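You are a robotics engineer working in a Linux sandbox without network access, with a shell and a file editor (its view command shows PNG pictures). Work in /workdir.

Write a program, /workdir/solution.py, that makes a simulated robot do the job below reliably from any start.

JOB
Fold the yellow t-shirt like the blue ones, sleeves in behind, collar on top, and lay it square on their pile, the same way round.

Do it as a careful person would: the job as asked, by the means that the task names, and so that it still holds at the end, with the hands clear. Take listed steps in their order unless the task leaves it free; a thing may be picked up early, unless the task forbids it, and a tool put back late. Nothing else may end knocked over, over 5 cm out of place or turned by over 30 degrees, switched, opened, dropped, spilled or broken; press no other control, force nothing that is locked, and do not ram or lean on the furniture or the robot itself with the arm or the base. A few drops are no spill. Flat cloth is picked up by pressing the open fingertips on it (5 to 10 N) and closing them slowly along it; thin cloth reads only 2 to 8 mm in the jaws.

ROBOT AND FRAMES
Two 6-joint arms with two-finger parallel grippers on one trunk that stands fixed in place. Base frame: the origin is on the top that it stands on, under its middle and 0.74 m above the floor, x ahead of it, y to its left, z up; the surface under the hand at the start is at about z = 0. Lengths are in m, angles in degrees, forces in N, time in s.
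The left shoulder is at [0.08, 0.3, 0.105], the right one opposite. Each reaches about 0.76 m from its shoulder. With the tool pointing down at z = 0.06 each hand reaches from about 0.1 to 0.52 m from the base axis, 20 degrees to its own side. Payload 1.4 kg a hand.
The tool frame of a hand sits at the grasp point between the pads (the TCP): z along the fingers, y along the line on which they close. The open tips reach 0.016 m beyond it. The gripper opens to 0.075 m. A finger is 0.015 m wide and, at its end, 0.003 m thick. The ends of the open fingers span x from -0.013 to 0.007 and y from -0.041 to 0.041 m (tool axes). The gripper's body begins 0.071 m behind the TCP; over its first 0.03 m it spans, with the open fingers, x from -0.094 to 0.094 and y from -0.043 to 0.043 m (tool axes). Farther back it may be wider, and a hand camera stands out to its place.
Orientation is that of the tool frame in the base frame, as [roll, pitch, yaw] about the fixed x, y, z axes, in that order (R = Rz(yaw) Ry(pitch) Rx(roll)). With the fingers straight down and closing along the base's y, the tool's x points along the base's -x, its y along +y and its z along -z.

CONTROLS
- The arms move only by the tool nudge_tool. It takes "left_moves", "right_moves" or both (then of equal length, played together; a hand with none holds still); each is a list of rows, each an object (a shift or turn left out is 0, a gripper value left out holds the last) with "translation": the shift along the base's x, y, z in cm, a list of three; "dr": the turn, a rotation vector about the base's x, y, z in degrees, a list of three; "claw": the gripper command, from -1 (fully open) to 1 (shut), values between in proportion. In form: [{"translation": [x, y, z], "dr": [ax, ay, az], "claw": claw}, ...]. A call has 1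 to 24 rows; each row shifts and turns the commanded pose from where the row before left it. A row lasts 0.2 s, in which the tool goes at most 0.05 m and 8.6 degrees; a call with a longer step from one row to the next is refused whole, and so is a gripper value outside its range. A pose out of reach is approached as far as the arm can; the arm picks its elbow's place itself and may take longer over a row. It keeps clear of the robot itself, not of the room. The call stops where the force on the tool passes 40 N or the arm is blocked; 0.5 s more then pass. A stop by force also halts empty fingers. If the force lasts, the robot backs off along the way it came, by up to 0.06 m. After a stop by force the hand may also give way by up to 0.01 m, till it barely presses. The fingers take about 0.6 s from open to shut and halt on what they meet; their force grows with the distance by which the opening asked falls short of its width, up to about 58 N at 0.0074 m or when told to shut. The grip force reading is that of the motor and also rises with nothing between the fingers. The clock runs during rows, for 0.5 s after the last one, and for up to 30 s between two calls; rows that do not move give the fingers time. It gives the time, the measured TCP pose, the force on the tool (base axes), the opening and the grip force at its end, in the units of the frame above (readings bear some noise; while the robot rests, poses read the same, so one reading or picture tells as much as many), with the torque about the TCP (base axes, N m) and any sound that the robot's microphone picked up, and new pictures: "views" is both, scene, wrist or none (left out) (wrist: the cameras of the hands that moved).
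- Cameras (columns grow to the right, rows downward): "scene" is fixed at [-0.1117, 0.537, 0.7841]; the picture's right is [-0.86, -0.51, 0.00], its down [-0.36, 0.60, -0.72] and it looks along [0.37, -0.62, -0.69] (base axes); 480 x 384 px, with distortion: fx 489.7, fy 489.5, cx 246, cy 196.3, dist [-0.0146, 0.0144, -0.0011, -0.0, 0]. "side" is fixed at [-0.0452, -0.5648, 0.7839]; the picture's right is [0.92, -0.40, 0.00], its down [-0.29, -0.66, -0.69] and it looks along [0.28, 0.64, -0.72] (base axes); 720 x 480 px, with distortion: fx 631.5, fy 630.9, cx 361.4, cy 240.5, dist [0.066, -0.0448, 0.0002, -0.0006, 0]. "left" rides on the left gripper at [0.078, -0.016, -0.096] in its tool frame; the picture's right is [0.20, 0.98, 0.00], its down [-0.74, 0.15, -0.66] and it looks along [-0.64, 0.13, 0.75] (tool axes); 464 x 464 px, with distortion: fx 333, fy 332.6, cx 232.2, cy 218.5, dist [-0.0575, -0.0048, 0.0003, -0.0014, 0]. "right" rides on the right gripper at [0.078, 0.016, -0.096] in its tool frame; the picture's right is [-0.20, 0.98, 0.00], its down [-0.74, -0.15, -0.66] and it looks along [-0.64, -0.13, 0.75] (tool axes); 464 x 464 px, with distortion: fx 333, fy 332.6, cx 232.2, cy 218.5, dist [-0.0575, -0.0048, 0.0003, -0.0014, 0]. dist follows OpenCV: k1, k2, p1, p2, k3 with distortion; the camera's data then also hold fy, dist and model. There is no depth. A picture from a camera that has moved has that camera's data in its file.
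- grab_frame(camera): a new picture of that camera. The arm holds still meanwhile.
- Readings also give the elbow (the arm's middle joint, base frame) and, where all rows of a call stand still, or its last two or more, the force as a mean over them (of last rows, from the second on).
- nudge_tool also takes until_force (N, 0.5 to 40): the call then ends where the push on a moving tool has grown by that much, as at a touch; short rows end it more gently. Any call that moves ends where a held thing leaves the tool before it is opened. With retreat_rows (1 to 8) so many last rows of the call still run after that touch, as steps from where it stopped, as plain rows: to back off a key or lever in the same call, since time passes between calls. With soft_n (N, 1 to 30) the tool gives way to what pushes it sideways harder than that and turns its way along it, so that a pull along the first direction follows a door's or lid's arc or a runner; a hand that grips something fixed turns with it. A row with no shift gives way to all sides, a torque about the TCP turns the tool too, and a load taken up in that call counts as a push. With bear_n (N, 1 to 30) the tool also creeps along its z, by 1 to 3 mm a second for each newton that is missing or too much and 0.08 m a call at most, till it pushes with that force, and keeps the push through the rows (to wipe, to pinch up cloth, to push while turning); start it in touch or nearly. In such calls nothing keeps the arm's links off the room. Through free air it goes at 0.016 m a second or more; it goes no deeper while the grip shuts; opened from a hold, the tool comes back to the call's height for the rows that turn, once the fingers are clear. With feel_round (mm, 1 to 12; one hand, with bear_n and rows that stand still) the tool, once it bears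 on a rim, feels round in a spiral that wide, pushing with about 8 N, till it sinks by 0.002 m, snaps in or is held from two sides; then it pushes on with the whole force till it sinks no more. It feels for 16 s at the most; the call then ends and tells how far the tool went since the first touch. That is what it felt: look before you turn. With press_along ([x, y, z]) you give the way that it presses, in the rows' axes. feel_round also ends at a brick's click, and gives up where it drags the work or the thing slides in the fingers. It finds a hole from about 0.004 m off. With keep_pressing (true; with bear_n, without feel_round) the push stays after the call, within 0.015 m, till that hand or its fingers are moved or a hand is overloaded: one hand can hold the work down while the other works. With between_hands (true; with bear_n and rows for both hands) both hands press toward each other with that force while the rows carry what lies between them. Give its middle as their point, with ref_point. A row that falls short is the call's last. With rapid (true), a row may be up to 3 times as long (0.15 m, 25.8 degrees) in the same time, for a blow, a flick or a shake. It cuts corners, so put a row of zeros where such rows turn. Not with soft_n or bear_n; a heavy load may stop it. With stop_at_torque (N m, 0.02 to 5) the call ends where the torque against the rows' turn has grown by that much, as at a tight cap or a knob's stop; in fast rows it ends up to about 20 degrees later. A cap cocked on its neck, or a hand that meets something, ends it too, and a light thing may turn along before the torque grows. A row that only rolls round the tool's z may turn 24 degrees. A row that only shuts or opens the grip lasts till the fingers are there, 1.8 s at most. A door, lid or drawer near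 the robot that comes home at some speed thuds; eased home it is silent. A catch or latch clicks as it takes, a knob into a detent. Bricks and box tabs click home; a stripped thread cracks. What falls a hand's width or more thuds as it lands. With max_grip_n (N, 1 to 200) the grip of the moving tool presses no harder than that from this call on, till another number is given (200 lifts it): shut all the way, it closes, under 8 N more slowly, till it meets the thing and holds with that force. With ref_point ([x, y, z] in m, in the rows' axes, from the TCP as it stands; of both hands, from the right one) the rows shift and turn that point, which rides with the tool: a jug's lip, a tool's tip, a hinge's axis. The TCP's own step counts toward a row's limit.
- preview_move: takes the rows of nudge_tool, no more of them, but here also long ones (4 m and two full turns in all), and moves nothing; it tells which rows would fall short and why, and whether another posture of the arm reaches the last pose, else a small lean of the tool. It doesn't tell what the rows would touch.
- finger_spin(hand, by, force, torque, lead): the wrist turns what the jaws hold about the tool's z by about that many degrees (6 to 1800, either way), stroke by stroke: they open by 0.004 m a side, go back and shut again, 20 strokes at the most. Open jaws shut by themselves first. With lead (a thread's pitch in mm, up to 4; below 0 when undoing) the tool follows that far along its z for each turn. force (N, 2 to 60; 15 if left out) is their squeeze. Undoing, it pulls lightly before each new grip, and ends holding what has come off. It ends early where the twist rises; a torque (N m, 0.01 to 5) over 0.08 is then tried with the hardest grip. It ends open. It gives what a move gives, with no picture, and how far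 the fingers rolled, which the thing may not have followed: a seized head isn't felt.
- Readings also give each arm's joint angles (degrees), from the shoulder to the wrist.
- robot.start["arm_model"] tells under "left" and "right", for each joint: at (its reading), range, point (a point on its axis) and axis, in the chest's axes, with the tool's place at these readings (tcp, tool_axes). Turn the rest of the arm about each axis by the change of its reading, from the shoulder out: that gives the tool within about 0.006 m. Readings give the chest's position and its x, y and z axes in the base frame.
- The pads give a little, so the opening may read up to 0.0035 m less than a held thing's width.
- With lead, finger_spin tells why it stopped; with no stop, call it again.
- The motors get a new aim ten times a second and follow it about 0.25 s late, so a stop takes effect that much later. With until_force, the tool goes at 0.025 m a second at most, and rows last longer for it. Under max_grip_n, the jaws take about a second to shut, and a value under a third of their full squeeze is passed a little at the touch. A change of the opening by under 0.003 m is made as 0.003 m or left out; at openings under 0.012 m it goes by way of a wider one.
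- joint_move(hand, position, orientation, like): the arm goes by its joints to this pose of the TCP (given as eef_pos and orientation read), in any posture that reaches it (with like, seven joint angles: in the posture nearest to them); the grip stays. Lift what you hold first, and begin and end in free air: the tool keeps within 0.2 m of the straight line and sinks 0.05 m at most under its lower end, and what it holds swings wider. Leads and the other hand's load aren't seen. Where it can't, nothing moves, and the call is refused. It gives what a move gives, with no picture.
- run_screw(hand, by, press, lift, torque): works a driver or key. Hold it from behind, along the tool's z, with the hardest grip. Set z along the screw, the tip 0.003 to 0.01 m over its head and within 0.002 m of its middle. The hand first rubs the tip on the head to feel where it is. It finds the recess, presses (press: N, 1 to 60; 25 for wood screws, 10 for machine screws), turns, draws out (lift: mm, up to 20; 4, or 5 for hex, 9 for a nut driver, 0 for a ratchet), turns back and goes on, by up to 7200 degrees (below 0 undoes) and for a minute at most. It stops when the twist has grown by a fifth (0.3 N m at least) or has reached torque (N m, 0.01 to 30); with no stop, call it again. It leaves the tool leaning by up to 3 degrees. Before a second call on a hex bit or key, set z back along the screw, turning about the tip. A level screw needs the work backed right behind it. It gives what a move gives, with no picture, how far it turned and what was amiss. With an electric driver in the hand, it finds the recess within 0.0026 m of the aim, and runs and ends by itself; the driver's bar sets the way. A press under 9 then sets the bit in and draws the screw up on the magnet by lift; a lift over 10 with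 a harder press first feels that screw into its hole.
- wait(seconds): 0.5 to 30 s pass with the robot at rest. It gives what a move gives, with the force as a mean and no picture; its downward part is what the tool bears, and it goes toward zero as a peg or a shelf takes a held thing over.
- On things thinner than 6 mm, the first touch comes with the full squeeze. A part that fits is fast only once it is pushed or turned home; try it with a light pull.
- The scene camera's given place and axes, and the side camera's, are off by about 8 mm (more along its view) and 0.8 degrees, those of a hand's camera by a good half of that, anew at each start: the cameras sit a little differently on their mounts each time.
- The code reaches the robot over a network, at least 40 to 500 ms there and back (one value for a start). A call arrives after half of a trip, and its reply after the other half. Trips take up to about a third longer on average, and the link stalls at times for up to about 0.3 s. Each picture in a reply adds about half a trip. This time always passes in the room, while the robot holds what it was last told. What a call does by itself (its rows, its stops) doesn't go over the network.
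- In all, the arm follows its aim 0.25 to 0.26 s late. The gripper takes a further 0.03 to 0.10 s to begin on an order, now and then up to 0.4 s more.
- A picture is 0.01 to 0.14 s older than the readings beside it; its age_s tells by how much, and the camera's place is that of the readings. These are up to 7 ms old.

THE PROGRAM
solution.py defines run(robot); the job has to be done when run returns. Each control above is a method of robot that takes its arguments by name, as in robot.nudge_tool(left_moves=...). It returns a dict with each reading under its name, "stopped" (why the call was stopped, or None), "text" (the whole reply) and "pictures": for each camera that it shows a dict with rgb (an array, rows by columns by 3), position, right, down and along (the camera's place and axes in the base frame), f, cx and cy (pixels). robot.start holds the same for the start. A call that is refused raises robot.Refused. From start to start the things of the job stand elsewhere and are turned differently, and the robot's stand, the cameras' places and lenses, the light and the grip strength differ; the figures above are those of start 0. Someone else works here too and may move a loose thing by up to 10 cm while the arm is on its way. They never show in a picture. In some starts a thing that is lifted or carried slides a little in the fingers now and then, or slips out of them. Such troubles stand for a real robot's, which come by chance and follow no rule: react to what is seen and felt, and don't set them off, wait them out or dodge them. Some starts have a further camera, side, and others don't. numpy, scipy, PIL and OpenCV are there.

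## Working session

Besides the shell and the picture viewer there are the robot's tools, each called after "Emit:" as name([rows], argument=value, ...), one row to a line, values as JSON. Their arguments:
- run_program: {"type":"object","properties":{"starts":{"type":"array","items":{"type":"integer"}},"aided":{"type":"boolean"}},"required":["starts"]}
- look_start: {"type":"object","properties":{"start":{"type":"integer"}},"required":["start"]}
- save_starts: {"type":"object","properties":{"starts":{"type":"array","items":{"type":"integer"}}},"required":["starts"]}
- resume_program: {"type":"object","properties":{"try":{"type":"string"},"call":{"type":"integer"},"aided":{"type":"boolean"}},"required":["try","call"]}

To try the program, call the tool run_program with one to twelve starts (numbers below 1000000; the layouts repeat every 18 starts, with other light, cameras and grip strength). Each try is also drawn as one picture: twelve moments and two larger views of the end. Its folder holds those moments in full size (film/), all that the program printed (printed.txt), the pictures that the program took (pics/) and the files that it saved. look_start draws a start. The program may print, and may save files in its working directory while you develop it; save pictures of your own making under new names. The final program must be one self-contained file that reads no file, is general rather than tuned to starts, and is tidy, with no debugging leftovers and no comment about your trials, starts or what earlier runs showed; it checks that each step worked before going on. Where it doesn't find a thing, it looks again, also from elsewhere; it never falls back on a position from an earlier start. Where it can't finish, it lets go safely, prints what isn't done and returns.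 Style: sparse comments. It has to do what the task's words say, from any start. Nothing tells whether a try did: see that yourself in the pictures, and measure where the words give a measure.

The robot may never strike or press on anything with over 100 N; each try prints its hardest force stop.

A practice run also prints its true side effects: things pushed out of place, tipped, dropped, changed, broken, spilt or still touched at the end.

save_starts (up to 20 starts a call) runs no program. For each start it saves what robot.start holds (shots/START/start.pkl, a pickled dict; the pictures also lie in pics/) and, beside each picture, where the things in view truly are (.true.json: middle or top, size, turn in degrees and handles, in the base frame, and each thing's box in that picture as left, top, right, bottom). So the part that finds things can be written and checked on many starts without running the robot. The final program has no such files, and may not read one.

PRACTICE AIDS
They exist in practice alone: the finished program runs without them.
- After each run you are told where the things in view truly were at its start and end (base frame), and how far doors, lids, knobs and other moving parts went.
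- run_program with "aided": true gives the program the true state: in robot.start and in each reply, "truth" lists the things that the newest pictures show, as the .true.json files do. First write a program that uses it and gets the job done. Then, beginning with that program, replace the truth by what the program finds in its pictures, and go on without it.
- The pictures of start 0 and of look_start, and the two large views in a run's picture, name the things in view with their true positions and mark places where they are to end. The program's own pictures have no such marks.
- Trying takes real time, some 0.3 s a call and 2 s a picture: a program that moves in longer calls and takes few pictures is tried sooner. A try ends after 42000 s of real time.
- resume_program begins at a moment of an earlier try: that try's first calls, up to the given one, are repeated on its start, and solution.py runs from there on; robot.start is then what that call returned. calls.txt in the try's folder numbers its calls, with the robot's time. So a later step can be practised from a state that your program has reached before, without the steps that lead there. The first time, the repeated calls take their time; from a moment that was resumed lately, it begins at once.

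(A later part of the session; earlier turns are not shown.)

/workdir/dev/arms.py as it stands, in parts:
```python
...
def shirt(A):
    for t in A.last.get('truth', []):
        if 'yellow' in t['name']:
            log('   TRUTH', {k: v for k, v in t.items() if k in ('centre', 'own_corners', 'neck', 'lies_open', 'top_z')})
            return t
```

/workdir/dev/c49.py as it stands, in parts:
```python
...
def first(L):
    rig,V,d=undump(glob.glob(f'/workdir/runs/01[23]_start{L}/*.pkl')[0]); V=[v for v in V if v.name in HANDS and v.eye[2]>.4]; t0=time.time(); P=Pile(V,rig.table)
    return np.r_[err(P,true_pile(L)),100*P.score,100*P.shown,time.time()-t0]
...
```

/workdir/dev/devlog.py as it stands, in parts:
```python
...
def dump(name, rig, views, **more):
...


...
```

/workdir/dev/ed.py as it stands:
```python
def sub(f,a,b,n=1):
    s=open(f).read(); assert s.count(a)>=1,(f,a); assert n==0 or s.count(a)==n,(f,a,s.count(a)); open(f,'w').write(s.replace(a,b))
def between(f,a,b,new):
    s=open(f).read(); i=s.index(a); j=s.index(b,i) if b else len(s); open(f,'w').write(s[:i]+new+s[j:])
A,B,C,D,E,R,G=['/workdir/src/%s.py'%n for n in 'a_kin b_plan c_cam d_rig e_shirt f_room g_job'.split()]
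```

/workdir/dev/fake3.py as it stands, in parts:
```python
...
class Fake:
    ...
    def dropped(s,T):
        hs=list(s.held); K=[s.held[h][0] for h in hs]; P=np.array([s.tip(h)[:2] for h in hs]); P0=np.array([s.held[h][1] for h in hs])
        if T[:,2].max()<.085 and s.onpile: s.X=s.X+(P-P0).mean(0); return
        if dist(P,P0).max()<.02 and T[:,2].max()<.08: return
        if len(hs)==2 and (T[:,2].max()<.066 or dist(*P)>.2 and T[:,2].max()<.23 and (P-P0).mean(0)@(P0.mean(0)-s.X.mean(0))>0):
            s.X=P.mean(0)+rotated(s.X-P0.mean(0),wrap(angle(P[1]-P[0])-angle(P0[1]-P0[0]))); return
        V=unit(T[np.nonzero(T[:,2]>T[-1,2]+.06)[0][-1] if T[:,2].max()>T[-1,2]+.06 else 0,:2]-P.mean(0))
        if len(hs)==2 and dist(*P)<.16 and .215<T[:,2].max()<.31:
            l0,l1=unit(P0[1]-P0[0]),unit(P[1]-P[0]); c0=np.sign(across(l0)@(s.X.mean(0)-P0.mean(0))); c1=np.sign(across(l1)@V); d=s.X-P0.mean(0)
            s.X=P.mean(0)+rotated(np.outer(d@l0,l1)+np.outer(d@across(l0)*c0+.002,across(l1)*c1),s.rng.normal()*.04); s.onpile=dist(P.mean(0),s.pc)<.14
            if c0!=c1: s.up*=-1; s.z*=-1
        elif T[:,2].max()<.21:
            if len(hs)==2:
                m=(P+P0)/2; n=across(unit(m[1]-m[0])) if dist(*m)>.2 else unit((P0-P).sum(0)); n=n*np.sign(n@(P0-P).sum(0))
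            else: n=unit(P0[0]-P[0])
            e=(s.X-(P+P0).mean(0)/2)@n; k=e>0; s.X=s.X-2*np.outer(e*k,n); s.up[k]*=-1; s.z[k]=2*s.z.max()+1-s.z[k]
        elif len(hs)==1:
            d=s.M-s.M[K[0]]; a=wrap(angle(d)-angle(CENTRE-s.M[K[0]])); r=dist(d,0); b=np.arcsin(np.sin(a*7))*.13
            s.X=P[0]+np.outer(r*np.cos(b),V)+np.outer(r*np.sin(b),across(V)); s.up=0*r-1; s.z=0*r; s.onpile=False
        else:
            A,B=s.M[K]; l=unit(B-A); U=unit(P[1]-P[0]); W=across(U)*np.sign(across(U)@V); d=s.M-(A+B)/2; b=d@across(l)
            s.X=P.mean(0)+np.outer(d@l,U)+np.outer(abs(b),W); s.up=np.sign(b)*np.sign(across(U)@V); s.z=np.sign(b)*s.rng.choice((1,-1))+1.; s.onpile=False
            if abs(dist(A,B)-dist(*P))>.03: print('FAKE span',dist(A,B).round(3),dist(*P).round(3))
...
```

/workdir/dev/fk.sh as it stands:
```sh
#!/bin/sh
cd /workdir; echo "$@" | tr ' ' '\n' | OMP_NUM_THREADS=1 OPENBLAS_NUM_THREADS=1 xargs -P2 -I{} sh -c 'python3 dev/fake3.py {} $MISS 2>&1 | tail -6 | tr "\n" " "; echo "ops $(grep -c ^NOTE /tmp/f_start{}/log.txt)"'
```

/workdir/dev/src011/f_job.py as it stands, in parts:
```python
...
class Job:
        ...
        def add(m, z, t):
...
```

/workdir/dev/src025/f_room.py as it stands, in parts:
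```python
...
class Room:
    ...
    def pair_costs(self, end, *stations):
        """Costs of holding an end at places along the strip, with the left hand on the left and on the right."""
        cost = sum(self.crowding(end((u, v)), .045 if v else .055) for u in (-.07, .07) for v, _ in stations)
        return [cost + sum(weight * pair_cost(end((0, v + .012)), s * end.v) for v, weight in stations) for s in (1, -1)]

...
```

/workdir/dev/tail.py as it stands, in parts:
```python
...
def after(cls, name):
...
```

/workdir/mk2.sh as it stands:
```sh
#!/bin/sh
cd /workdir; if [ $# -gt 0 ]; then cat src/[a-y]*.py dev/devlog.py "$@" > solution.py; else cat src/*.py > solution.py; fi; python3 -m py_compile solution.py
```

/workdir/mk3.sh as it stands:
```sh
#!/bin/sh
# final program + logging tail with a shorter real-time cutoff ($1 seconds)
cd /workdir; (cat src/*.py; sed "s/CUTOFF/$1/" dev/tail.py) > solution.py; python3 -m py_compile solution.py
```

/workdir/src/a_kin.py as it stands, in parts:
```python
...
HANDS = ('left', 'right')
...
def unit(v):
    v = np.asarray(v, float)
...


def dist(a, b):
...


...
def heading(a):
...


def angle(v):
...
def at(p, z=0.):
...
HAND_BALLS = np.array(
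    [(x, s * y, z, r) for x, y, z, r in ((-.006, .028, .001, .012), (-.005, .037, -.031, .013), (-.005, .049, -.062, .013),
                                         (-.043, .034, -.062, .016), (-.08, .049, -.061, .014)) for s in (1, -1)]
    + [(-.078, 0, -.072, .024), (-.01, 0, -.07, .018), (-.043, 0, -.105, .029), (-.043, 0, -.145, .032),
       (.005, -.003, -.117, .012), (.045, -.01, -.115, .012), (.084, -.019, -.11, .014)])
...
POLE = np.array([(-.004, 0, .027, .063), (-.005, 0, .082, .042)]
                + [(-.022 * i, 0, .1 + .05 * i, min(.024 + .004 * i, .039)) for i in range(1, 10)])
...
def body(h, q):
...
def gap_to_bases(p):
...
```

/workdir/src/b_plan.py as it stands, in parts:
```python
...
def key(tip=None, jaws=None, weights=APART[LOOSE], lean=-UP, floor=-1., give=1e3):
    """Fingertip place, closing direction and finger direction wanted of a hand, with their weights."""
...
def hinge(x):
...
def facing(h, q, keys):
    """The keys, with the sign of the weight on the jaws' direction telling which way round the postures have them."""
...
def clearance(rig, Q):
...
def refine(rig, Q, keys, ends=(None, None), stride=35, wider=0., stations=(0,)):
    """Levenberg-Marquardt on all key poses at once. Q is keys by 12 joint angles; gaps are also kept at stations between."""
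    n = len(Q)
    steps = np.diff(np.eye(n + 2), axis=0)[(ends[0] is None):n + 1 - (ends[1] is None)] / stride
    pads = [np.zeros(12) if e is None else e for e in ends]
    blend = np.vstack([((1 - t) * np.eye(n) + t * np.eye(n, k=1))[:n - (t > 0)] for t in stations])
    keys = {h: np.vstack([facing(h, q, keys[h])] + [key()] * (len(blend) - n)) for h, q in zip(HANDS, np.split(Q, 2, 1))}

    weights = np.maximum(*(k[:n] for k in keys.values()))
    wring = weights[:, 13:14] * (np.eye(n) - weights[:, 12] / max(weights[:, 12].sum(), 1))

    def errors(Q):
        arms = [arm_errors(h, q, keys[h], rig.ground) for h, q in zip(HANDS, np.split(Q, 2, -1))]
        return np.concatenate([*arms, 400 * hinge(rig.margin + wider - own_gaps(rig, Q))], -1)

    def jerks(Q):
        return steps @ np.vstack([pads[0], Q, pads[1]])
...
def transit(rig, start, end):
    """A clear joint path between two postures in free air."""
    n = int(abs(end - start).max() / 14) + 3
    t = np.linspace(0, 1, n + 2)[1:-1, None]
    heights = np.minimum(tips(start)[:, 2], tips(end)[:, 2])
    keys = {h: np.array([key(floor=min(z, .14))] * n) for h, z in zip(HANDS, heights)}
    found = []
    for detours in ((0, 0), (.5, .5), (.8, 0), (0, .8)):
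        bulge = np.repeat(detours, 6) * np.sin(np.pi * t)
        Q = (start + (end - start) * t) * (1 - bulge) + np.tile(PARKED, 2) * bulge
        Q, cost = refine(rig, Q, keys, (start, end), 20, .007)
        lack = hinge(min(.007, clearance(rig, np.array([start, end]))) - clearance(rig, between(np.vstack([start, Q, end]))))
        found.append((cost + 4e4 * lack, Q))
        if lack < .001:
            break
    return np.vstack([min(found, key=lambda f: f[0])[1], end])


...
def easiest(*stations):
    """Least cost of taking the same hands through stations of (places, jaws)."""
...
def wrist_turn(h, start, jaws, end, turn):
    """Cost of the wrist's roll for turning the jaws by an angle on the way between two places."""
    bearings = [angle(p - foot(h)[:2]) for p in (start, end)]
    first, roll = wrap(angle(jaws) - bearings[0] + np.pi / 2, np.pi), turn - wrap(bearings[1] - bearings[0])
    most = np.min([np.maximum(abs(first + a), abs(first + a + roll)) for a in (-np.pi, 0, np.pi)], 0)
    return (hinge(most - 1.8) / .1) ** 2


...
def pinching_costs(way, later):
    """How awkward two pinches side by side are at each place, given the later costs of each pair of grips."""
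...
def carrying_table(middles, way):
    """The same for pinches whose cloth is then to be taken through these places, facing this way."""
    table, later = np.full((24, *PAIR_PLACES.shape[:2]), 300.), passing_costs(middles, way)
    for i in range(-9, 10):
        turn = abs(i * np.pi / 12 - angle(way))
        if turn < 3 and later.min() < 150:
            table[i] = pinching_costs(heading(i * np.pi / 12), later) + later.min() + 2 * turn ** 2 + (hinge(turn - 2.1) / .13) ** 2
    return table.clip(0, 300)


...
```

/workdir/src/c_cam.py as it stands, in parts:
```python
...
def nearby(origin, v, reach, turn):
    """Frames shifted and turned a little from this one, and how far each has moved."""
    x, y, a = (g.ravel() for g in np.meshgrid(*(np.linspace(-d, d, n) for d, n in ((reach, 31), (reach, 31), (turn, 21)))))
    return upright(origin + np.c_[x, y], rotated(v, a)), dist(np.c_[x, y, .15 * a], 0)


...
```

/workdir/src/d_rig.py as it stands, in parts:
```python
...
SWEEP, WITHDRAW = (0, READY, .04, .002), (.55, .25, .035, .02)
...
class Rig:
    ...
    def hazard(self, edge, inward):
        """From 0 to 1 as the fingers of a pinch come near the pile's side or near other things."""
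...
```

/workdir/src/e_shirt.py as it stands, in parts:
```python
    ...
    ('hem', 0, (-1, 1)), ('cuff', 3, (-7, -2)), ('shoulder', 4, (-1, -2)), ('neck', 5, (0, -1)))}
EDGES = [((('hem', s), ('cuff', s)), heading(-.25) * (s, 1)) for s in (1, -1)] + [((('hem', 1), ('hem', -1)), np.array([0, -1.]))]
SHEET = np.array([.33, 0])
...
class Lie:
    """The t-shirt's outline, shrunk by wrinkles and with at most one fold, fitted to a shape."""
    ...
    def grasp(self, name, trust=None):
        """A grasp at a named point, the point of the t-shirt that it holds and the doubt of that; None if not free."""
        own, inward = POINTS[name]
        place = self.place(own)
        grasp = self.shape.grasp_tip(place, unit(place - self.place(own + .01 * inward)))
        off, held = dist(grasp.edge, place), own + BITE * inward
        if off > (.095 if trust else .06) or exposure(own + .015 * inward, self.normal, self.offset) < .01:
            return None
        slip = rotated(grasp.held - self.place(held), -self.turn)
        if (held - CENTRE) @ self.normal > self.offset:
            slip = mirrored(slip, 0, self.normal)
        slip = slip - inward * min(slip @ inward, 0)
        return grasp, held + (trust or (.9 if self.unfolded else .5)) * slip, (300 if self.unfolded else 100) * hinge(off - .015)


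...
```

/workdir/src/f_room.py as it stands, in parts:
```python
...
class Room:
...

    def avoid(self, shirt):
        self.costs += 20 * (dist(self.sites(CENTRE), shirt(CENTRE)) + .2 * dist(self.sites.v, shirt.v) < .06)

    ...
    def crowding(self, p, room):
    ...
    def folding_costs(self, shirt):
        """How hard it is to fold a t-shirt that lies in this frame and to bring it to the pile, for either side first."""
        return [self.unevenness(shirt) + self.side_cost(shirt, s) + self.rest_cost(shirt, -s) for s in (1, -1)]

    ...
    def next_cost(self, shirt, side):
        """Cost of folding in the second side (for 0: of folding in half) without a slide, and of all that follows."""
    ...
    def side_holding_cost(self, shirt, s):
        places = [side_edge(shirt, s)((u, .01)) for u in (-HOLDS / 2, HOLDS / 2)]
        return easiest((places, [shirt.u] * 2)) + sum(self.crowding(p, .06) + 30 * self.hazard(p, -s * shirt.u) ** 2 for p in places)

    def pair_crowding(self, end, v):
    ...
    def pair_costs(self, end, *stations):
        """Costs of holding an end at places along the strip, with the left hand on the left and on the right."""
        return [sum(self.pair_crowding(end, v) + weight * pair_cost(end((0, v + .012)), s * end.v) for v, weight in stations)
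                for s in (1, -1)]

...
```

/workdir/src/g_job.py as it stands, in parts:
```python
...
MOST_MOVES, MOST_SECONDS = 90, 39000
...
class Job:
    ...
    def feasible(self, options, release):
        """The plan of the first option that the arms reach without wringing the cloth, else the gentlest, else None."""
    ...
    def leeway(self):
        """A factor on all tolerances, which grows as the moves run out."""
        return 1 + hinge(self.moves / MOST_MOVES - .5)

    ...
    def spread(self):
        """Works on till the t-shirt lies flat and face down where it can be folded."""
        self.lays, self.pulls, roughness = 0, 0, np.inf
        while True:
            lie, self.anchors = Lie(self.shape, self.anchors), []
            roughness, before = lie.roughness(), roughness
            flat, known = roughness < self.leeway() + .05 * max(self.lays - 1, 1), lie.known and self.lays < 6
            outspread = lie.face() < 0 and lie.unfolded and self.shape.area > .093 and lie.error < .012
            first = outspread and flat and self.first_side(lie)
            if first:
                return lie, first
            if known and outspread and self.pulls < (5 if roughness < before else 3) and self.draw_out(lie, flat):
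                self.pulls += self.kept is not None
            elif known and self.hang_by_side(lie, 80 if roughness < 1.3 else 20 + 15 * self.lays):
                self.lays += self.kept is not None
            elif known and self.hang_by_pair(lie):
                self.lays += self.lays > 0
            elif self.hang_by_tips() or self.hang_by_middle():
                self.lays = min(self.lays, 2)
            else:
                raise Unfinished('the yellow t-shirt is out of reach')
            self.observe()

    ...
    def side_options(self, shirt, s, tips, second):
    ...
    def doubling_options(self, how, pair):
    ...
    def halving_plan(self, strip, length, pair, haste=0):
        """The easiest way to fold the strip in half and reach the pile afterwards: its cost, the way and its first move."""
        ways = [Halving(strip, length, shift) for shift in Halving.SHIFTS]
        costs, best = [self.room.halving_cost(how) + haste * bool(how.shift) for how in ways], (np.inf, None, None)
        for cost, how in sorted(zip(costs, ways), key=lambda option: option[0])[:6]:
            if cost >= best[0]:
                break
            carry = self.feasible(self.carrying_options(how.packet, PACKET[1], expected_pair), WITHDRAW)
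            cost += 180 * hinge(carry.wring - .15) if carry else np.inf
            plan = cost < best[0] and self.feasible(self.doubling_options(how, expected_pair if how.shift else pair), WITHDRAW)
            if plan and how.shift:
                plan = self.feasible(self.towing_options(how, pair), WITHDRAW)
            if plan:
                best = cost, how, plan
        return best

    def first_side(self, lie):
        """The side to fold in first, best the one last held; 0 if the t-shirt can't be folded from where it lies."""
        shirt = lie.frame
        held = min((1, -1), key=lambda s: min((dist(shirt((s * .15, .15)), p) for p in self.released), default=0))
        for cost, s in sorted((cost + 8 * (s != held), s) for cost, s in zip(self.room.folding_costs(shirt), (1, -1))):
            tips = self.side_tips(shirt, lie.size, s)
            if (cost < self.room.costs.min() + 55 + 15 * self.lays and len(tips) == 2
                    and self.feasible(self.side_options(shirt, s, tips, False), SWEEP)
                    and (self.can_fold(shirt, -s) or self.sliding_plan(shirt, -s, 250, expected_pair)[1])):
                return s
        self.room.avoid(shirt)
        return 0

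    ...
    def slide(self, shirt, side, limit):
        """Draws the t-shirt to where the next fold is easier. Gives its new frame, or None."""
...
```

```bash
cd /workdir; cat /tmp/o1 | tail -2; grep -v "^  " /tmp/f_start27/log.txt | sed -n 14,48p | cut -c1-220; sed -n 62,68p dev/fake3.py >/dev/null; export OMP_NUM_THREADS=1 OPENBLAS_NUM_THREADS=1;  (N=1 timeout 300 python3 dev/c84.py 1 > /tmp/o1 2>&1 &) ; (N=1 timeout 400 python3 dev/c84.py 5 8 10 > /tmp/o2 2>&1 &)
```

```text
L3 min 92 n<+20 118 n<+40 549 67s | 70 side2 tow-0.18 half 14/14 w0.13 carry w0.10 (10 ok 0 no 50s)
L12 min 118 n<+20 211 n<+40 900 73s | 100 side2 tow0.11 half 35/35 w0.15 carry w0.14 (10 ok 0 no 68s)
LIE area 0.119 error 2.0 flap 0.00 wrinkles 0 rough 0.77 size [0.998 0.997] at [0.304 0.161] 44.0 face -1
plan {'left': (array([0.23 , 0.384]), -58.0), 'right': (array([0.086, 0.116]), -15.0)} wring 0.00 OK
plan {'left': (array([0.531, 0.063]), 144.0), 'right': (array([ 0.266, -0.073]), 106.0)} wring 0.00 OK
FOLDING [70. 73.] best 68 side -1
plan {'left': (array([0.23 , 0.384]), -58.0), 'right': (array([0.086, 0.116]), -15.0)} wring 0.00 OK
OP fold_side 2 wring 0.00  {'left': (array([0.23 , 0.384]), array([ 0.53 , -0.848])), 'right': (array([0.086, 0.116]), array([ 0.965, -0.261]))}
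NOTE 4 views 4 hidden 0 cpu 159 moves 4 pile [ 0.414 -0.181] [-0.955 -0.297]
UNTIDY the t-shirt has shifted
NOTE 5 views 4 hidden 0 cpu 162 moves 5 pile [ 0.414 -0.181] [-0.955 -0.297]
LIE area 0.118 error 4.4 flap 0.00 wrinkles 0 rough 0.79 size [0.996 0.997] at [0.324 0.007] 9.0 face -1
plan {'left': (array([ 0.45, -0.2 ]), 108.0), 'right': (array([ 0.16 , -0.164]), 72.0)} wring 0.00 OK
plan {'left': (array([0.382, 0.247]), -91.0), 'right': (array([0.114, 0.118]), -53.0)} wring 0.00 OK
FOLDING [82. 82.] best 68 side 1
plan {'left': (array([ 0.45, -0.2 ]), 108.0), 'right': (array([ 0.16 , -0.164]), 72.0)} wring 0.00 OK
OP fold_side 2 wring 0.00  {'left': (array([ 0.45, -0.2 ]), array([-0.317,  0.948])), 'right': (array([ 0.16 , -0.164]), array([0.303, 0.953]))}
NOTE 6 views 4 hidden 0 cpu 171 moves 6 pile [ 0.414 -0.18 ] [-0.955 -0.297]
plan {'left': (array([0.394, 0.23 ]), -95.0), 'right': (array([0.124, 0.096]), -51.0)} wring 0.00 OK
OP fold_side 2 wring 0.00  {'left': (array([0.394, 0.23 ]), array([-0.082, -0.997])), 'right': (array([0.124, 0.096]), array([ 0.625, -0.781]))}
NOTE 7 views 4 hidden 0 cpu 176 moves 7 pile [ 0.414 -0.18 ] [-0.955 -0.297]
UNTIDY the t-shirt has shifted
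NOTE 8 views 4 hidden 0 cpu 178 moves 8 pile [ 0.414 -0.18 ] [-0.955 -0.297]
LIE area 0.092 error 5.2 flap 0.29 wrinkles 0 rough 4.08 size [0.995 0.992] at [ 0.251 -0.132] -26.0 face 0
plan {'left': (array([0.436, 0.018]), -133.0), 'right': (array([0.132, 0.06 ]), -61.0)} wring 0.00 OK
OP hang_by_side 2 wring 0.00  {'left': (array([0.436, 0.018]), array([-0.677, -0.736])), 'right': (array([0.132, 0.06 ]), array([ 0.48 , -0.877]))}
NOTE 9 views 4 hidden 0 cpu 183 moves 9 pile [ 0.414 -0.18 ] [-0.955 -0.297]
LIE area 0.120 error 1.9 flap 0.00 wrinkles 0 rough 0.59 size [0.996 0.995] at [0.317 0.157] 44.0 face -1
plan {'left': (array([0.236, 0.382]), -58.0), 'right': (array([0.094, 0.116]), -14.0)} wring 0.00 OK
plan {'left': (array([0.544, 0.057]), 144.0), 'right': (array([ 0.279, -0.078]), 105.0)} wring 0.00 OK
FOLDING [74. 75.] best 68 side -1
plan {'left': (array([0.236, 0.382]), -58.0), 'right': (array([0.094, 0.116]), -14.0)} wring 0.00 OK
OP fold_side 2 wring 0.00  {'left': (array([0.236, 0.382]), array([ 0.529, -0.848])), 'right': (array([0.094, 0.116]), array([ 0.971, -0.237]))}
NOTE 10 views 4 hidden 0 cpu 190 moves 10 pile [ 0.414 -0.181] [-0.957 -0.291]
UNTIDY the t-shirt has shifted
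NOTE 11 views 4 hidden 0 cpu 192 moves 11 pile [ 0.414 -0.181] [-0.957 -0.291]
LIE area 0.119 error 4.3 flap 0.00 wrinkles 0 rough 0.59 size [0.995 0.999] at [ 0.338 -0.008] 8.0 face -1
```

```bash
cd /workdir; cat dev/c77.py | head -30; cat dev/c85.py; ls dev | tr '\n' ' '; grep -v "^  " runs/025_start372/log.txt | grep -E "^(NOTE|LIE|SIDE|PULL|PAIR|LAY|MISSED|LOST)" | cut -c1-170 | head -70
```

```text
"""landings: own measures against the truth"""
exec(open('/workdir/dev/use.py').read())
for run in sys.argv[1:]:
  for d in sorted(glob.glob(f'/workdir/runs/{run}_start*/')):
    L=open(d+'log.txt').read().split('NOTE ')[1:]
    for n,b in enumerate(L):
        l=[x for x in b.split('\n') if x.startswith('PACKET') and ' mis ' in x]
        if not l: continue
        e=pickle.load(open(d+f'step{n}.pkl','rb')); t=e['truth']; B=sorted([x for x in e['all'] or [] if 'blue' in x['name']],key=lambda x:-x['centre'][2])
        how=[x.split()[1] for x in L[n-1].split('\n') if x.startswith('BY')]
        B=B or [true_pile(int(d.split('start')[1][:-1])%18)]
        P=upright(np.array(B[0]['centre'][:2]),heading(np.radians(B[0]['yaw']+90)))
        if not t: print(d,n,'no truth'); continue
        c=np.array([P.own(np.array(p[:2])) for p in t['corners']]); w=l[0].replace('[',' ').replace(']',' ').split()
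        print(d[14:-1].replace('_start','.'),n,(how or ['fold'])[-1][:4],'OK' if 'ON PILE' in b else '--','own',*w[3:5],'t',w[6],'f',w[8],'j',w[10],'w',w[14],'r',w[16],'m',w[18],'| box',c.min(0),c.max(0),'neck',P.own(np.array(t['neck'][:2])),'nz %.3f top %.3f'%(t['neck'][2],t['top_z']),t['lies_open'])
print(t)
"""zoomed views of the cloth at steps"""
exec(open('/workdir/dev/use.py').read())
run=sys.argv[1]; H=int(sys.argv[2]); ims=[]; R=float(os.environ.get('R',.26))
for a in sys.argv[3:]:
    s,r=a.split(':'); r=[int(x) for x in r.split('_')]
    for n in range(r[0],r[-1]+1):
        rig,V,d=undump(f'/workdir/runs/{run}_start{s}/step{n}.pkl'); im=show(fused(V,.01+.04*(1-rig.pile.outside(GRID)/float(os.environ.get('DROOP',.003))).clip(0,1)))
        edge(im,TO_STAND<0,(0,0,0)); edge(im,rig.pile.outside(GRID)<0,(255,200,0))
        f=f'/workdir/runs/{run}_start{s}/step{n+1}.pkl'
        if os.path.exists(f):
            for g in (pickle.load(open(f,'rb')).get('grasps') or {}).values(): cv2.arrowedLine(im,tuple(px(g[0]-.03*g[1]).tolist()),tuple(px(g[0]).tolist()),(255,0,0),1,tipLength=.3)
        im=cv2.resize(crop(im,d['centre'],R),(H,H),interpolation=cv2.INTER_CUBIC); cv2.putText(im,'%s.%d'%(s,n),(3,16),0,.55,(255,255,255),2); ims.append(im)
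mont(ims,'/workdir/v/a.png',int(os.environ.get('C',6)),H)
arms.py at.py c1.py c10.py c11.py c12.py c13.py c14.py c15.py c16.py c17.py c18.py c19.py c2.py c20.py c21.py c22.py c23.py c24.py c25.py c26.py c27.py c28.py c29.py c3.py c30.py c31.py c32.py c33.py c34.py c35.py c36.py c37.py c38.py c39.py c4.py c40.py c41.py c42.py c43.py c44.py c45.py c46.py c47.py c48.py c49.py c5.py c50.py c51.py c52.py c53.py c54.py c55.py c56.py c57.py c58.py c59.py c6.py c60.py c61.py c62.py c63.py c64.py c65.py c66.py c67.py c68.py c69.py c7.py c70.py c71.py c72.py c73.py c74.py c75.py c76.py c77.py c78.py c79.py c8.py c80.py c81.py c82.py c83.py c84.py c85.py c86.py c87.py c88.py c89.py c9.py c90.py c91.py c92.py c93.py c94.py c95.py c96.py cl.py common.py devlog.py e1.py e2.py e3.py e4.py ed.py f_job_old.py fake.py fake2.py fake3.py fit.py fk.sh flat.pkl kin.py known.pkl ld.py lib.py mont.py ops.py ops.sh ops2.py pin.py poses.pkl refused019.pkl rp.py s1.py s2.py s3.py s4.py s5.py s6.py s7.py s8.py sheet.py src011 src016 src019 src021 src023 src024 src025 src025b t.py tail.py use.py vs.py x1.py x2.py x3.py x4.py x5.py x6.py x7.py x8.py NOTE 0 views 4 hidden 0 cpu 54 (0.23, 0.082)
LIE area 0.027 error 22.8 flap 0.45 wrinkles 168 rough 10.12 size [0.642 0.884] at [ 0.211 -0.037] -153.0 print False face 0
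LAY span 0.000 cost 0.1
NOTE 1 views 4 hidden 0 cpu 60 (0.4, 0.04)
LIE area 0.045 error 15.3 flap 0.53 wrinkles 48 rough 8.06 size [0.934 0.962] at [ 0.212 -0.172] -39.0 print False face 0
LAY span 0.409 cost 2.3
NOTE 2 views 4 hidden 0 cpu 67 (0.57, 0.057)
LIE area 0.070 error 8.5 flap 0.43 wrinkles 23 rough 6.12 size [1.008 0.96 ] at [0.522 0.012] 87.0 print False face 0
SIDE LAY cost 40.3 span 0.300 face 0 then 0 [-0.126  0.019] [-0.194  0.285] site [ 0.29  -0.105] 120.0 slant 17.0 again 0
SIDE LAY cost 46.6 span 0.300 face 0 then 0 [-0.126  0.019] [-0.194  0.285] site [ 0.38 -0.15] 105.0 slant 17.0 again 0
SIDE LAY cost 60.3 span 0.300 face 0 then 0 [-0.126  0.019] [-0.194  0.285] site [ 0.35  -0.165] 90.0 slant 17.0 again 0
SIDE LAY cost 61.5 span 0.300 face 0 then 0 [-0.126  0.019] [-0.194  0.285] site [ 0.395 -0.12 ] 120.0 slant 17.0 again 0
SIDE LAY cost 63.3 span 0.300 face 0 then 0 [-0.126  0.019] [-0.194  0.285] site [ 0.335 -0.015] 90.0 slant 17.0 again 0
SIDE LAY cost 63.5 span 0.300 face 0 then 0 [-0.126  0.019] [-0.194  0.285] site [ 0.425 -0.15 ] 120.0 slant 17.0 again 0
SIDE LAY cost 77.2 span 0.300 face 0 then 0 [-0.126  0.019] [-0.194  0.285] site [ 0.395 -0.165] 105.0 slant 17.0 again 0
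SIDE LAY cost 77.6 span 0.300 face 0 then 0 [-0.126  0.019] [-0.194  0.285] site [0.365 0.03 ] 120.0 slant 17.0 again 0
SIDE LAY cost 82.2 span 0.300 face 0 then 0 [-0.126  0.019] [-0.194  0.285] site [ 0.395 -0.105] 135.0 slant 17.0 again 0
SIDE LAY cost 83.9 span 0.300 face 0 then 0 [-0.126  0.019] [-0.194  0.285] site [ 0.35  -0.075] 90.0 slant 17.0 again 0
PAIR 0
LAY span 0.000 cost 0.1
NOTE 3 views 4 hidden 0 cpu 73 (0.53, 0.039)
LIE area 0.062 error 10.3 flap 0.55 wrinkles 34 rough 7.79 size [0.994 0.974] at [ 0.178 -0.138] -135.0 print False face 0
SIDE LAY cost 26.5 span 0.291 face 0 then 0 [-0.115  0.017] [-0.201  0.269] site [ 0.335 -0.09 ] -45.0 slant 17.0 again 0
NOTE 4 views 4 hidden 0 cpu 78 (0.76, 0.059)
LIE area 0.089 error 14.1 flap 0.12 wrinkles 52 rough 3.58 size [0.956 0.931] at [ 0.312 -0.113] 166.0 print True face 1
SIDE LAY cost 22.9 span 0.281 face 1 then -1 [0.098 0.033] [0.171 0.278] site [ 0.29  -0.105] 120.0 slant 17.0 again 0
NOTE 5 views 4 hidden 0 cpu 85 (0.64, 0.049)
LIE area 0.076 error 13.9 flap 0.19 wrinkles 57 rough 4.61 size [0.976 0.924] at [ 0.224 -0.144] 122.0 print False face -1
PAIR 4
LAY span 0.342 cost 1.7
NOTE 6 views 4 hidden 0 cpu 92 (0.67, 0.057)
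LIE area 0.081 error 10.3 flap 0.31 wrinkles 37 rough 4.45 size [0.992 0.943] at [0.341 0.015] 143.0 print False face 0
SIDE LAY cost 11.8 span 0.269 face 0 then 0 [-0.135  0.035] [-0.203  0.27 ] site [ 0.305 -0.09 ] 120.0 slant 19.5 again 0
NOTE 7 views 4 hidden 0 cpu 98 (0.82, 0.052)
LIE area 0.097 error 10.3 flap 0.13 wrinkles 55 rough 2.87 size [0.927 0.978] at [ 0.305 -0.1  ] 116.0 print False face -1
SIDE LAY cost 53.4 span 0.294 face -1 then -1 [-0.121  0.022] [-0.204  0.278] site [ 0.29  -0.105] 120.0 slant 17.0 again 1
NOTE 8 views 4 hidden 0 cpu 104 (0.85, 0.052)
LIE area 0.102 error 10.2 flap 0.08 wrinkles 51 rough 2.55 size [0.944 0.973] at [ 0.286 -0.117] 117.0 print False face -1
PULL cost -65.6 span 0.272 ('cuff', 1) gain, drag, aside, turn [ 3.798  0.09  -0.3    0.75 ]
NOTE 9 views 4 hidden 0 cpu 122 (0.82, 0.059)
LIE area 0.097 error 10.4 flap 0.09 wrinkles 47 rough 2.31 size [0.937 0.982] at [ 0.406 -0.141] 119.0 print False face -1
PULL cost -55.8 span 0.277 ('cuff', -1) gain, drag, aside, turn [ 3.957  0.03   0.3   -1.5  ]
NOTE 10 views 4 hidden 0 cpu 144 (0.87, 0.043)
LIE area 0.103 error 8.6 flap 0.04 wrinkles 64 rough 1.70 size [0.942 0.956] at [ 0.372 -0.171] 119.0 print False face -1
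PULL cost -2.2 span 0.290 ('cuff', 1) gain, drag, aside, turn [ 1.851  0.03   0.    -0.75 ]
PULL cost 151.6 span 0.289 ('cuff', -1) gain, drag, aside, turn [ 1.699  0.03   0.3   -1.5  ]
PULL cost 200.8 span 0.269 ('hem', -1) gain, drag, aside, turn [ 1.393  0.03   0.    -1.5  ]
SIDE LAY cost 63.8 span 0.283 face -1 then -1 [0.119 0.014] [0.188 0.263] site [ 0.44 -0.15] 120.0 slant 17.0 again 0
SIDE LAY cost 75.5 span 0.283 face -1 then -1 [0.119 0.014] [0.188 0.263] site [0.365 0.045] 120.0 slant 17.0 again 0
SIDE LAY cost 78.7 span 0.283 face -1 then -1 [0.119 0.014] [0.188 0.263] site [ 0.395 -0.09 ] 135.0 slant 17.0 again 0
SIDE LAY cost 83.2 span 0.283 face -1 then -1 [0.119 0.014] [0.188 0.263] site [ 0.35  -0.075] 90.0 slant 17.0 again 0
SIDE LAY cost 83.3 span 0.283 face -1 then -1 [0.119 0.014] [0.188 0.263] site [ 0.395 -0.15 ] 105.0 slant 17.0 again 0
SIDE LAY cost 134.3 span 0.283 face -1 then 1 [0.119 0.014] [0.188 0.263] site [ 0.29 -0.09] 120.0 slant 17.0 again 0
SIDE LAY cost 145.2 span 0.283 face -1 then 1 [0.119 0.014] [0.188 0.263] site [ 0.38 -0.15] 105.0 slant 17.0 again 0
SIDE LAY cost 156.1 span 0.283 face -1 then 1 [0.119 0.014] [0.188 0.263] site [ 0.35  -0.165] 90.0 slant 17.0 again 0
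SIDE LAY cost 159.9 span 0.283 face -1 then 1 [0.119 0.014] [0.188 0.263] site [ 0.335 -0.015] 90.0 slant 17.0 again 0
SIDE LAY cost 161.2 span 0.283 face -1 then 1 [0.119 0.014] [0.188 0.263] site [ 0.395 -0.12 ] 120.0 slant 17.0 again 0
PAIR 6
LAY span 0.394 cost 2.3
NOTE 11 views 4 hidden 0 cpu 150 (0.48, 0.041)
LIE area 0.056 error 10.1 flap 0.47 wrinkles 39 rough 7.42 size [0.969 0.93 ] at [ 0.305 -0.175] 112.0 print False face 0
LAY span 0.000 cost 0.1
NOTE 12 views 4 hidden 0 cpu 156 (0.48, 0.064)
LIE area 0.056 error 12.1 flap 0.44 wrinkles 69 rough 6.91 size [0.984 0.97 ] at [ 0.183 -0.134] 114.0 print False face 0
LAY span 0.401 cost 2.2
NOTE 13 views 4 hidden 0 cpu 163 (0.66, 0.051)
LIE area 0.078 error 9.3 flap 0.31 wrinkles 29 rough 6.35 size [0.991 0.971] at [ 0.263 -0.092] 61.0 print True face 1
SIDE LAY cost 44.7 span 0.297 face 1 then -1 [0.112 0.027] [0.203 0.283] site [ 0.32  -0.015] 90.0 slant 14.5 again 0
NOTE 14 views 4 hidden 0 cpu 169 (0.77, 0.055)
LIE area 0.092 error 12.4 flap 0.14 wrinkles 67 rough 2.87 size [0.951 0.978] at [ 0.296 -0.038] 85.0 print False face -1
```

```bash
cd /workdir; OMP_NUM_THREADS=1 R=.3 C=6 timeout 200 python3 dev/c85.py 025 260 372:2_19; cat /tmp/o1 /tmp/o2
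```

```text
(no output)
```

View /workdir/v/a.png

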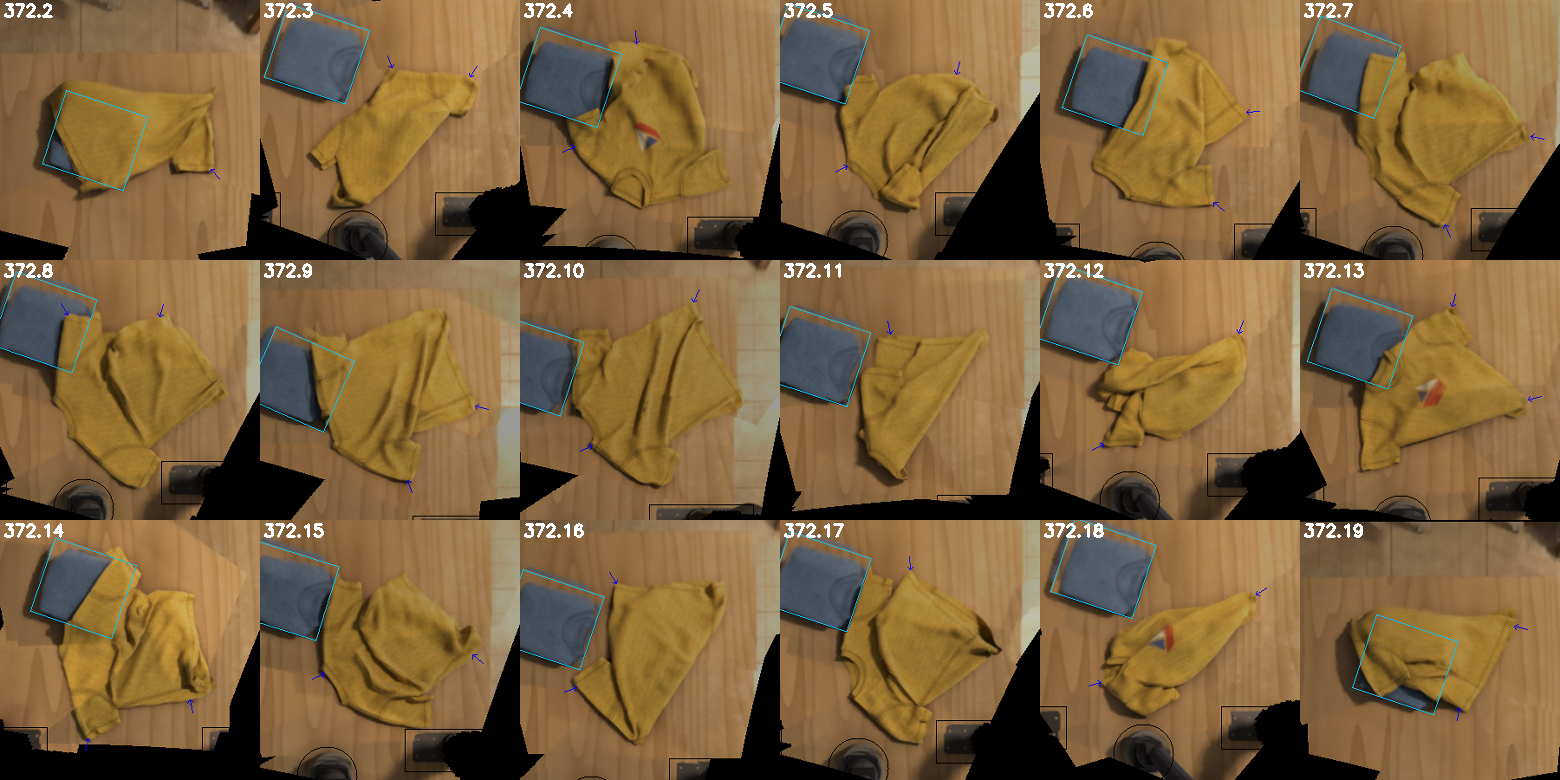

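```bash
cd /workdir; cat > /tmp/e3.py <<'EOF'
exec(open('/workdir/dev/ed.py').read())
sub(R,"""    def avoid(self, shirt):
        self.costs += 20 * (""","""    def avoid(self, shirt, cost):
        self.costs += cost * (""")
sub(G,"self.room.avoid(shirt)","self.room.avoid(shirt, 20)")
sub(G,"""            lie, self.anchors = Lie(self.shape, self.anchors), []
""","""            lie = Lie(self.shape, self.anchors)
            if self.anchors and self.lays > 1 and self.shape.area < .1:
                self.room.avoid(lie.frame, 10)
            self.anchors = []
""")
EOF
python3 /tmp/e3.py; sleep 200; cat /tmp/o1 /tmp/o2; ./mk2.sh; awk 'length>120 {print FILENAME": "FNR": "length}' src/*.py
```

```text
L1 min 58 n<+20 43 n<+40 284 75s | 46 side2 tow-0.18 half 33/28 w0.12 carry w0.18 (12 ok 0 no 47s)
L5 min 47 n<+20 79 n<+40 278 59s | 37 side2 tow-0.21 half 13/13 w0.10 carry w0.15 (9 ok 0 no 42s)
L8 min 80 n<+20 30 n<+40 387 66s | 51 side2 tow-0.21 half 19/19 w0.11 carry w0.12 (9 ok 1 no 49s)
src/a_kin.py: 69: 123
src/b_plan.py: 18: 122
src/b_plan.py: 87: 125
src/b_plan.py: 92: 121
src/b_plan.py: 174: 130
src/b_plan.py: 206: 125
src/b_plan.py: 279: 121
src/b_plan.py: 349: 132
src/c_cam.py: 279: 123
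src/d_rig.py: 155: 122
src/d_rig.py: 174: 122
src/e_shirt.py: 11: 130
src/e_shirt.py: 196: 129
src/f_room.py: 48: 121
src/f_room.py: 54: 121
src/f_room.py: 105: 122
src/f_room.py: 122: 122
src/f_room.py: 152: 133
src/f_room.py: 159: 125
src/g_job.py: 26: 132
src/g_job.py: 131: 126
src/g_job.py: 175: 129
src/g_job.py: 193: 127
src/g_job.py: 208: 123
src/g_job.py: 322: 125
src/g_job.py: 333: 124
src/g_job.py: 341: 127
src/g_job.py: 402: 141
src/g_job.py: 403: 127
```

```bash
cd /workdir; cat src/*.py > /tmp/before.py; cat > /tmp/e4.py <<'EOF'
exec(open('/workdir/dev/ed.py').read())
def brk(f,a,ind):
    """break the line before the marker |"""
    x,y=a.split('|',1) if a.count('¦')==0 else a.split('¦'); sub(f,x+y,x.rstrip()+'\n'+' '*ind+y)
sub(A,"""    [(x, s * y, z, r) for x, y, z, r in ((-.006, .028, .001, .012), (-.005, .037, -.031, .013), (-.005, .049, -.062, .013),
                                         (-.043, .034, -.062, .016), (-.08, .049, -.061, .014)) for s in (1, -1)]""",
"""    [(x, s * y, z, r) for x, y, z, r in (
        (-.006, .028, .001, .012), (-.005, .037, -.031, .013), (-.005, .049, -.062, .013),
        (-.043, .034, -.062, .016), (-.08, .049, -.061, .014)) for s in (1, -1)]""")
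brk(B,"unit(jaws), unit(lean), ¦weights, floor",17)
sub(B,"Levenberg-Marquardt on all key poses at once. Q is keys by 12 joint angles; gaps are also kept at stations between.","Levenberg-Marquardt on all key poses Q at once. Gaps are also kept at the stations between them.")
sub(B,"    keys = {h: np.vstack([facing(h, q, keys[h])] + [key()] * (len(blend) - n)) for h, q in zip(HANDS, np.split(Q, 2, 1))}\n\n","    keys = {h: np.vstack([facing(h, q, keys[h])] + [key()] * (len(blend) - n))\n            for h, q in zip(HANDS, np.split(Q, 2, 1))}\n")
brk(B,"stations=(0, 1 / 3, 2 / 3)) ¦for Q, _ in found if",22)
sub(B,"""        lack = hinge(min(.007, clearance(rig, np.array([start, end]))) - clearance(rig, between(np.vstack([start, Q, end]))))""","""        lack = hinge(min(.007, clearance(rig, np.array([start, end])))
                     - clearance(rig, between(np.vstack([start, Q, end]))))""")
sub(B,"""table[i] = pinching_costs(heading(i * np.pi / 12), later) + later.min() + 2 * turn ** 2 + (hinge(turn - 2.1) / .13) ** 2""","""table[i] = (pinching_costs(heading(i * np.pi / 12), later) + later.min()
                        + 2 * turn ** 2 + (hinge(turn - 2.1) / .13) ** 2)""")
sub(B,"""    most = np.min([np.maximum(abs(first + a), abs(first + a + roll)) for a in""","""    most = np.min([np.maximum(abs(first + a), abs(first + a + roll)) for a in""")
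sub(C,"""    x, y, a = (g.ravel() for g in np.meshgrid(*(np.linspace(-d, d, n) for d, n in ((reach, 31), (reach, 31), (turn, 21)))))""","""    x, y, a = (g.ravel() for g in np.meshgrid(
        *(np.linspace(-d, d, n) for d, n in ((reach, 31), (reach, 31), (turn, 21)))))""")
sub(E,"""EDGES = [((('hem', s), ('cuff', s)), heading(-.25) * (s, 1)) for s in (1, -1)] + [((('hem', 1), ('hem', -1)), np.array([0, -1.]))]""","""EDGES = ([((('hem', s), ('cuff', s)), heading(-.25) * (s, 1)) for s in (1, -1)]
         + [((('hem', 1), ('hem', -1)), np.array([0, -1.]))])""")
sub(E,"""        return grasp, held + (trust or (.9 if self.unfolded else .5)) * slip, (300 if self.unfolded else 100) * hinge(off - .015)""","""        return (grasp, held + (trust or (.9 if self.unfolded else .5)) * slip,
                (300 if self.unfolded else 100) * hinge(off - .015))""")
sub(R,"""        return easiest((places, [shirt.u] * 2)) + sum(self.crowding(p, .06) + 30 * self.hazard(p, -s * shirt.u) ** 2 for p in places)""","""        return easiest((places, [shirt.u] * 2)) + sum(
            self.crowding(p, .06) + 30 * self.hazard(p, -s * shirt.u) ** 2 for p in places)""")
brk(R,"s * end.v) ¦for v, weight in stations)",20)
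sub(R,"                    for v, weight in stations)\n                for s in (1, -1)]","                    for v, weight in stations) for s in (1, -1)]")
sub(R,"How hard it is to fold a t-shirt that lies in this frame and to bring it to the pile, for either side first.","How hard it is to fold and stack a t-shirt that lies in this frame, for either side first.")
brk(G,"(.6 * s, 0)))) ¦for own, inward in",12)
sub(G,"The easiest way to fold the strip in half and reach the pile afterwards: its cost, the way and its first move.","The easiest way to halve the strip and reach the pile afterwards: its cost, the way and its first move.")
EOF
python3 /tmp/e4.py; cat src/*.py > /tmp/after.py; cat > dev/same.py <<'EOF'
import ast,sys
def tree(f):
    t=ast.parse(open(f).read())
    for n in ast.walk(t):
        if isinstance(n,(ast.FunctionDef,ast.ClassDef,ast.Module)) and ast.get_docstring(n): n.body[0].value.value=''
    return ast.dump(t)
print('same code:',tree(sys.argv[1])==tree(sys.argv[2]))
EOF
python3 dev/same.py /tmp/before.py /tmp/after.py; awk 'length>120 {print FILENAME":"FNR":"$0}' src/*.py; cat /tmp/o2 | tail -1
python3 - <<'EOF'
import ast,re
s=open('/tmp/after.py').read(); t=ast.parse(s); names=set()
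for n in ast.walk(t):
    if isinstance(n,(ast.FunctionDef,ast.ClassDef)): names.add(n.name)
    if isinstance(n,ast.Name) and isinstance(n.ctx,ast.Store): names.add(n.id)
    if isinstance(n,ast.Attribute) and isinstance(n.ctx,ast.Store): names.add(n.attr)
print('used once:',[n for n in names if len(re.findall(r'\b%s\b'%n,s))<2])
EOF
```

```text
same code: True
src/b_plan.py:282:TWISTS, TILTS, FLIPS = np.radians(list(product(range(-36, 37, 12), (-42, -30, -20, -10, 0, 10, 20, 30, 42), (0, 180)))).T
src/d_rig.py:155:                    for (_, jaws, kind, lean), p, d in zip(stops[h], places[i], towards[i])] for i, h in enumerate(stops)}
src/d_rig.py:174:                   and self.play([(Q[2], None, .015, 1), (Q[3], shut, .01, 5), (Q[3] + .05 * (Q[4] - Q[3]), None, .01, 2),
src/f_room.py:48:    cost = sum(holding_cost(tuple(grasps), [ends[h] - t * jaws[h] for h in grasps], jaws.values()) for t in (0, .04)) / 2
src/f_room.py:54:    cost += (hinge(.045 - np.minimum(dist(hanging, 0) - POLE[0, 3], gap_to_bases(at(hanging)) + .02).min(0)) / .008) ** 2
src/f_room.py:105:        cost = ndimage.gaussian_filter(cost.clip(0, cost.min() + 120), (.45, .8, .8), mode=('wrap', 'nearest', 'nearest'))
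src/g_job.py:132:            arm = at(heading(angle(half) + turn * t) * (dist(half, 0) * (1 - t) + span / 2 * t)) + t * min(z / .15, 1) * slant
src/g_job.py:176:            span, base = dist(hem, cuff) + .025, self.room.costs - self.room.costs.min() + self.pinching_cost(found) + 15 * again
src/g_job.py:194:        drag, aside, turn = (g.ravel() for g in np.meshgrid(np.arange(.03, .17, .02), (-.3, 0, .3), np.linspace(-1.5, 1.5, 5)))
src/g_job.py:209:            base += self.pinching_cost([(g, p, 0) for g, p, _ in found]) + drag * (150 + 200 * abs(aside) + 50 * abs(turn))
src/g_job.py:323:        return ((hands, self.folding_path(hands, on, normal, .011 + .007 * second, .9)) for hands in assignments(tips, ends))
src/g_job.py:342:            plan = cost < best[0] and self.feasible(self.doubling_options(how, expected_pair if how.shift else pair), WITHDRAW)
src/g_job.py:403:            plan = self.feasible(self.side_options(shirt, s, tips, second), SWEEP) if 0 < folds < 4 or len(tips) == 2 and not folds else None
src/g_job.py:404:            slid = second and not folds and self.slide(shirt, s, (self.room.next_cost(shirt, s) if plan else 250) - 25 * tries)
L8 min 80 n<+20 30 n<+40 387 66s | 51 side2 tow-0.21 half 19/19 w0.11 carry w0.12 (9 ok 1 no 49s)
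used once: ['__getitem__', '__call__']
```

```bash
cd /workdir; cat > /tmp/e5.py <<'EOF'
exec(open('/workdir/dev/ed.py').read())
def brk(f,a,ind):
    x,y=a.split('¦'); sub(f,x+y,x.rstrip()+'\n'+' '*ind+y)
brk(B,"np.radians(list(product(¦range(-36, 37, 12), (-42",4)
brk(D,"places[i], towards[i])] ¦for i, h in enumerate(stops)}",16)
sub(D,"""(Q[3], shut, .01, 5), (Q[3] + .05 * (Q[4] - Q[3]), None, .01, 2),
                                  (Q[4], None, .02, 1)]))""","""(Q[3], shut, .01, 5),
                                  (Q[3] + .05 * (Q[4] - Q[3]), None, .01, 2), (Q[4], None, .02, 1)]))""")
brk(R,"jaws.values()) ¦for t in (0, .04)) / 2",15)
sub(R,"""    cost += (hinge(.045 - np.minimum(dist(hanging, 0) - POLE[0, 3], gap_to_bases(at(hanging)) + .02).min(0)) / .008) ** 2""","""    room = np.minimum(dist(hanging, 0) - POLE[0, 3], gap_to_bases(at(hanging)) + .02).min(0)
    cost += (hinge(.045 - room) / .008) ** 2""")
brk(R,"(.45, .8, .8), ¦mode=",39)
sub(G,"""            arm = at(heading(angle(half) + turn * t) * (dist(half, 0) * (1 - t) + span / 2 * t)) + t * min(z / .15, 1) * slant""","""            arm = (at(heading(angle(half) + turn * t) * (dist(half, 0) * (1 - t) + span / 2 * t))
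                   + t * min(z / .15, 1) * slant)""")
sub(G,"""            span, base = dist(hem, cuff) + .025, self.room.costs - self.room.costs.min()""","""            span = dist(hem, cuff) + .025
            base = self.room.costs - self.room.costs.min()""")
brk(G,"(g.ravel() for g in np.meshgrid(¦np.arange(.03, .17, .02)",12)
sub(G,"""for g, p, _ in found]) + drag * (150""","""for g, p, _ in found])
            base += drag * (150""")
brk(G,".011 + .007 * second, .9)) ¦for hands in",16)
sub(G,"""            plan = cost < best[0] and self.feasible(self.doubling_options(how, expected_pair if how.shift else pair), WITHDRAW)
""","""            doublings = self.doubling_options(how, expected_pair if how.shift else pair)
            plan = cost < best[0] and self.feasible(doublings, WITHDRAW)
""")
sub(G,"""            plan = self.feasible(self.side_options(shirt, s, tips, second), SWEEP) if 0 < folds < 4 or len(tips) == 2 and not folds else None
            slid = second and not folds and self.slide(shirt, s, (self.room.next_cost(shirt, s) if plan else 250) - 25 * tries)
""","""            worth_trying = folds < 4 if folds else len(tips) == 2
            plan = worth_trying and self.feasible(self.side_options(shirt, s, tips, second), SWEEP)
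            limit = (self.room.next_cost(shirt, s) if plan else 250) - 25 * tries
            slid = second and not folds and self.slide(shirt, s, limit)
""")
sub(G,"hinge(self.moves / MOST_MOVES - .5)","hinge(self.moves / MOST_MOVES - .6)")
EOF
python3 /tmp/e5.py; awk 'length>120 {print FILENAME":"FNR}' src/*.py; sed -i 's/T\[:,2\].max()<.066 or/T[:,2].max()<.05 or/' dev/fake3.py; ./mk3.sh 400; timeout 500 dev/fk.sh 33 35; python3 dev/ops2.py /tmp/f_start33/log.txt /tmp/f_start35/log.txt
```

```text
START 35 clock 257 cpu 159 u [-0.082  0.105] v [-0.093  0.116] collar [0.014 0.081] up 1.0 top True ops 9
START 33 clock 275 cpu 182 u [-0.083  0.104] v [-0.089  0.121] collar [0.009 0.086] up 1.0 top True ops 9
== 33 L15 cpu 180 0: a031 r9.6? TIPS1 |1: a036 r9.1? TIPS2 |2: a091 r5.4? SIDE |3: a118 r0.4 fc69/69(79)s-1 SIDE |4: SIDE |5: B181x374 0.75 h0.14/48 IN_HALF w.08 |6: B178x370 0.66 h0.00/17 IN_HALF w.06 |7: B179x198 0.48 CARRY w.11 |8: B174x194 0.62 INSPECT 0.001 0.004 turn 4 out 0.014 collar 0.45 END
== 35 L17 cpu 156 0: a031 r9.6? TIPS1 |1: a036 r9.1? TIPS2 |2: a089 r5.4? SIDE |3: a118 r0.5 fc82/82(94)s-1 SIDE |4: SIDE |5: B184x373 0.87 h0.14/61 IN_HALF w.06 |6: B178x370 0.66 h0.00/31 IN_HALF w.11 |7: B181x196 0.45 CARRY w.15 |8: B184x191 0.52 INSPECT 0. 0.009 turn 6 out 0.017 collar 0.52 END
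```

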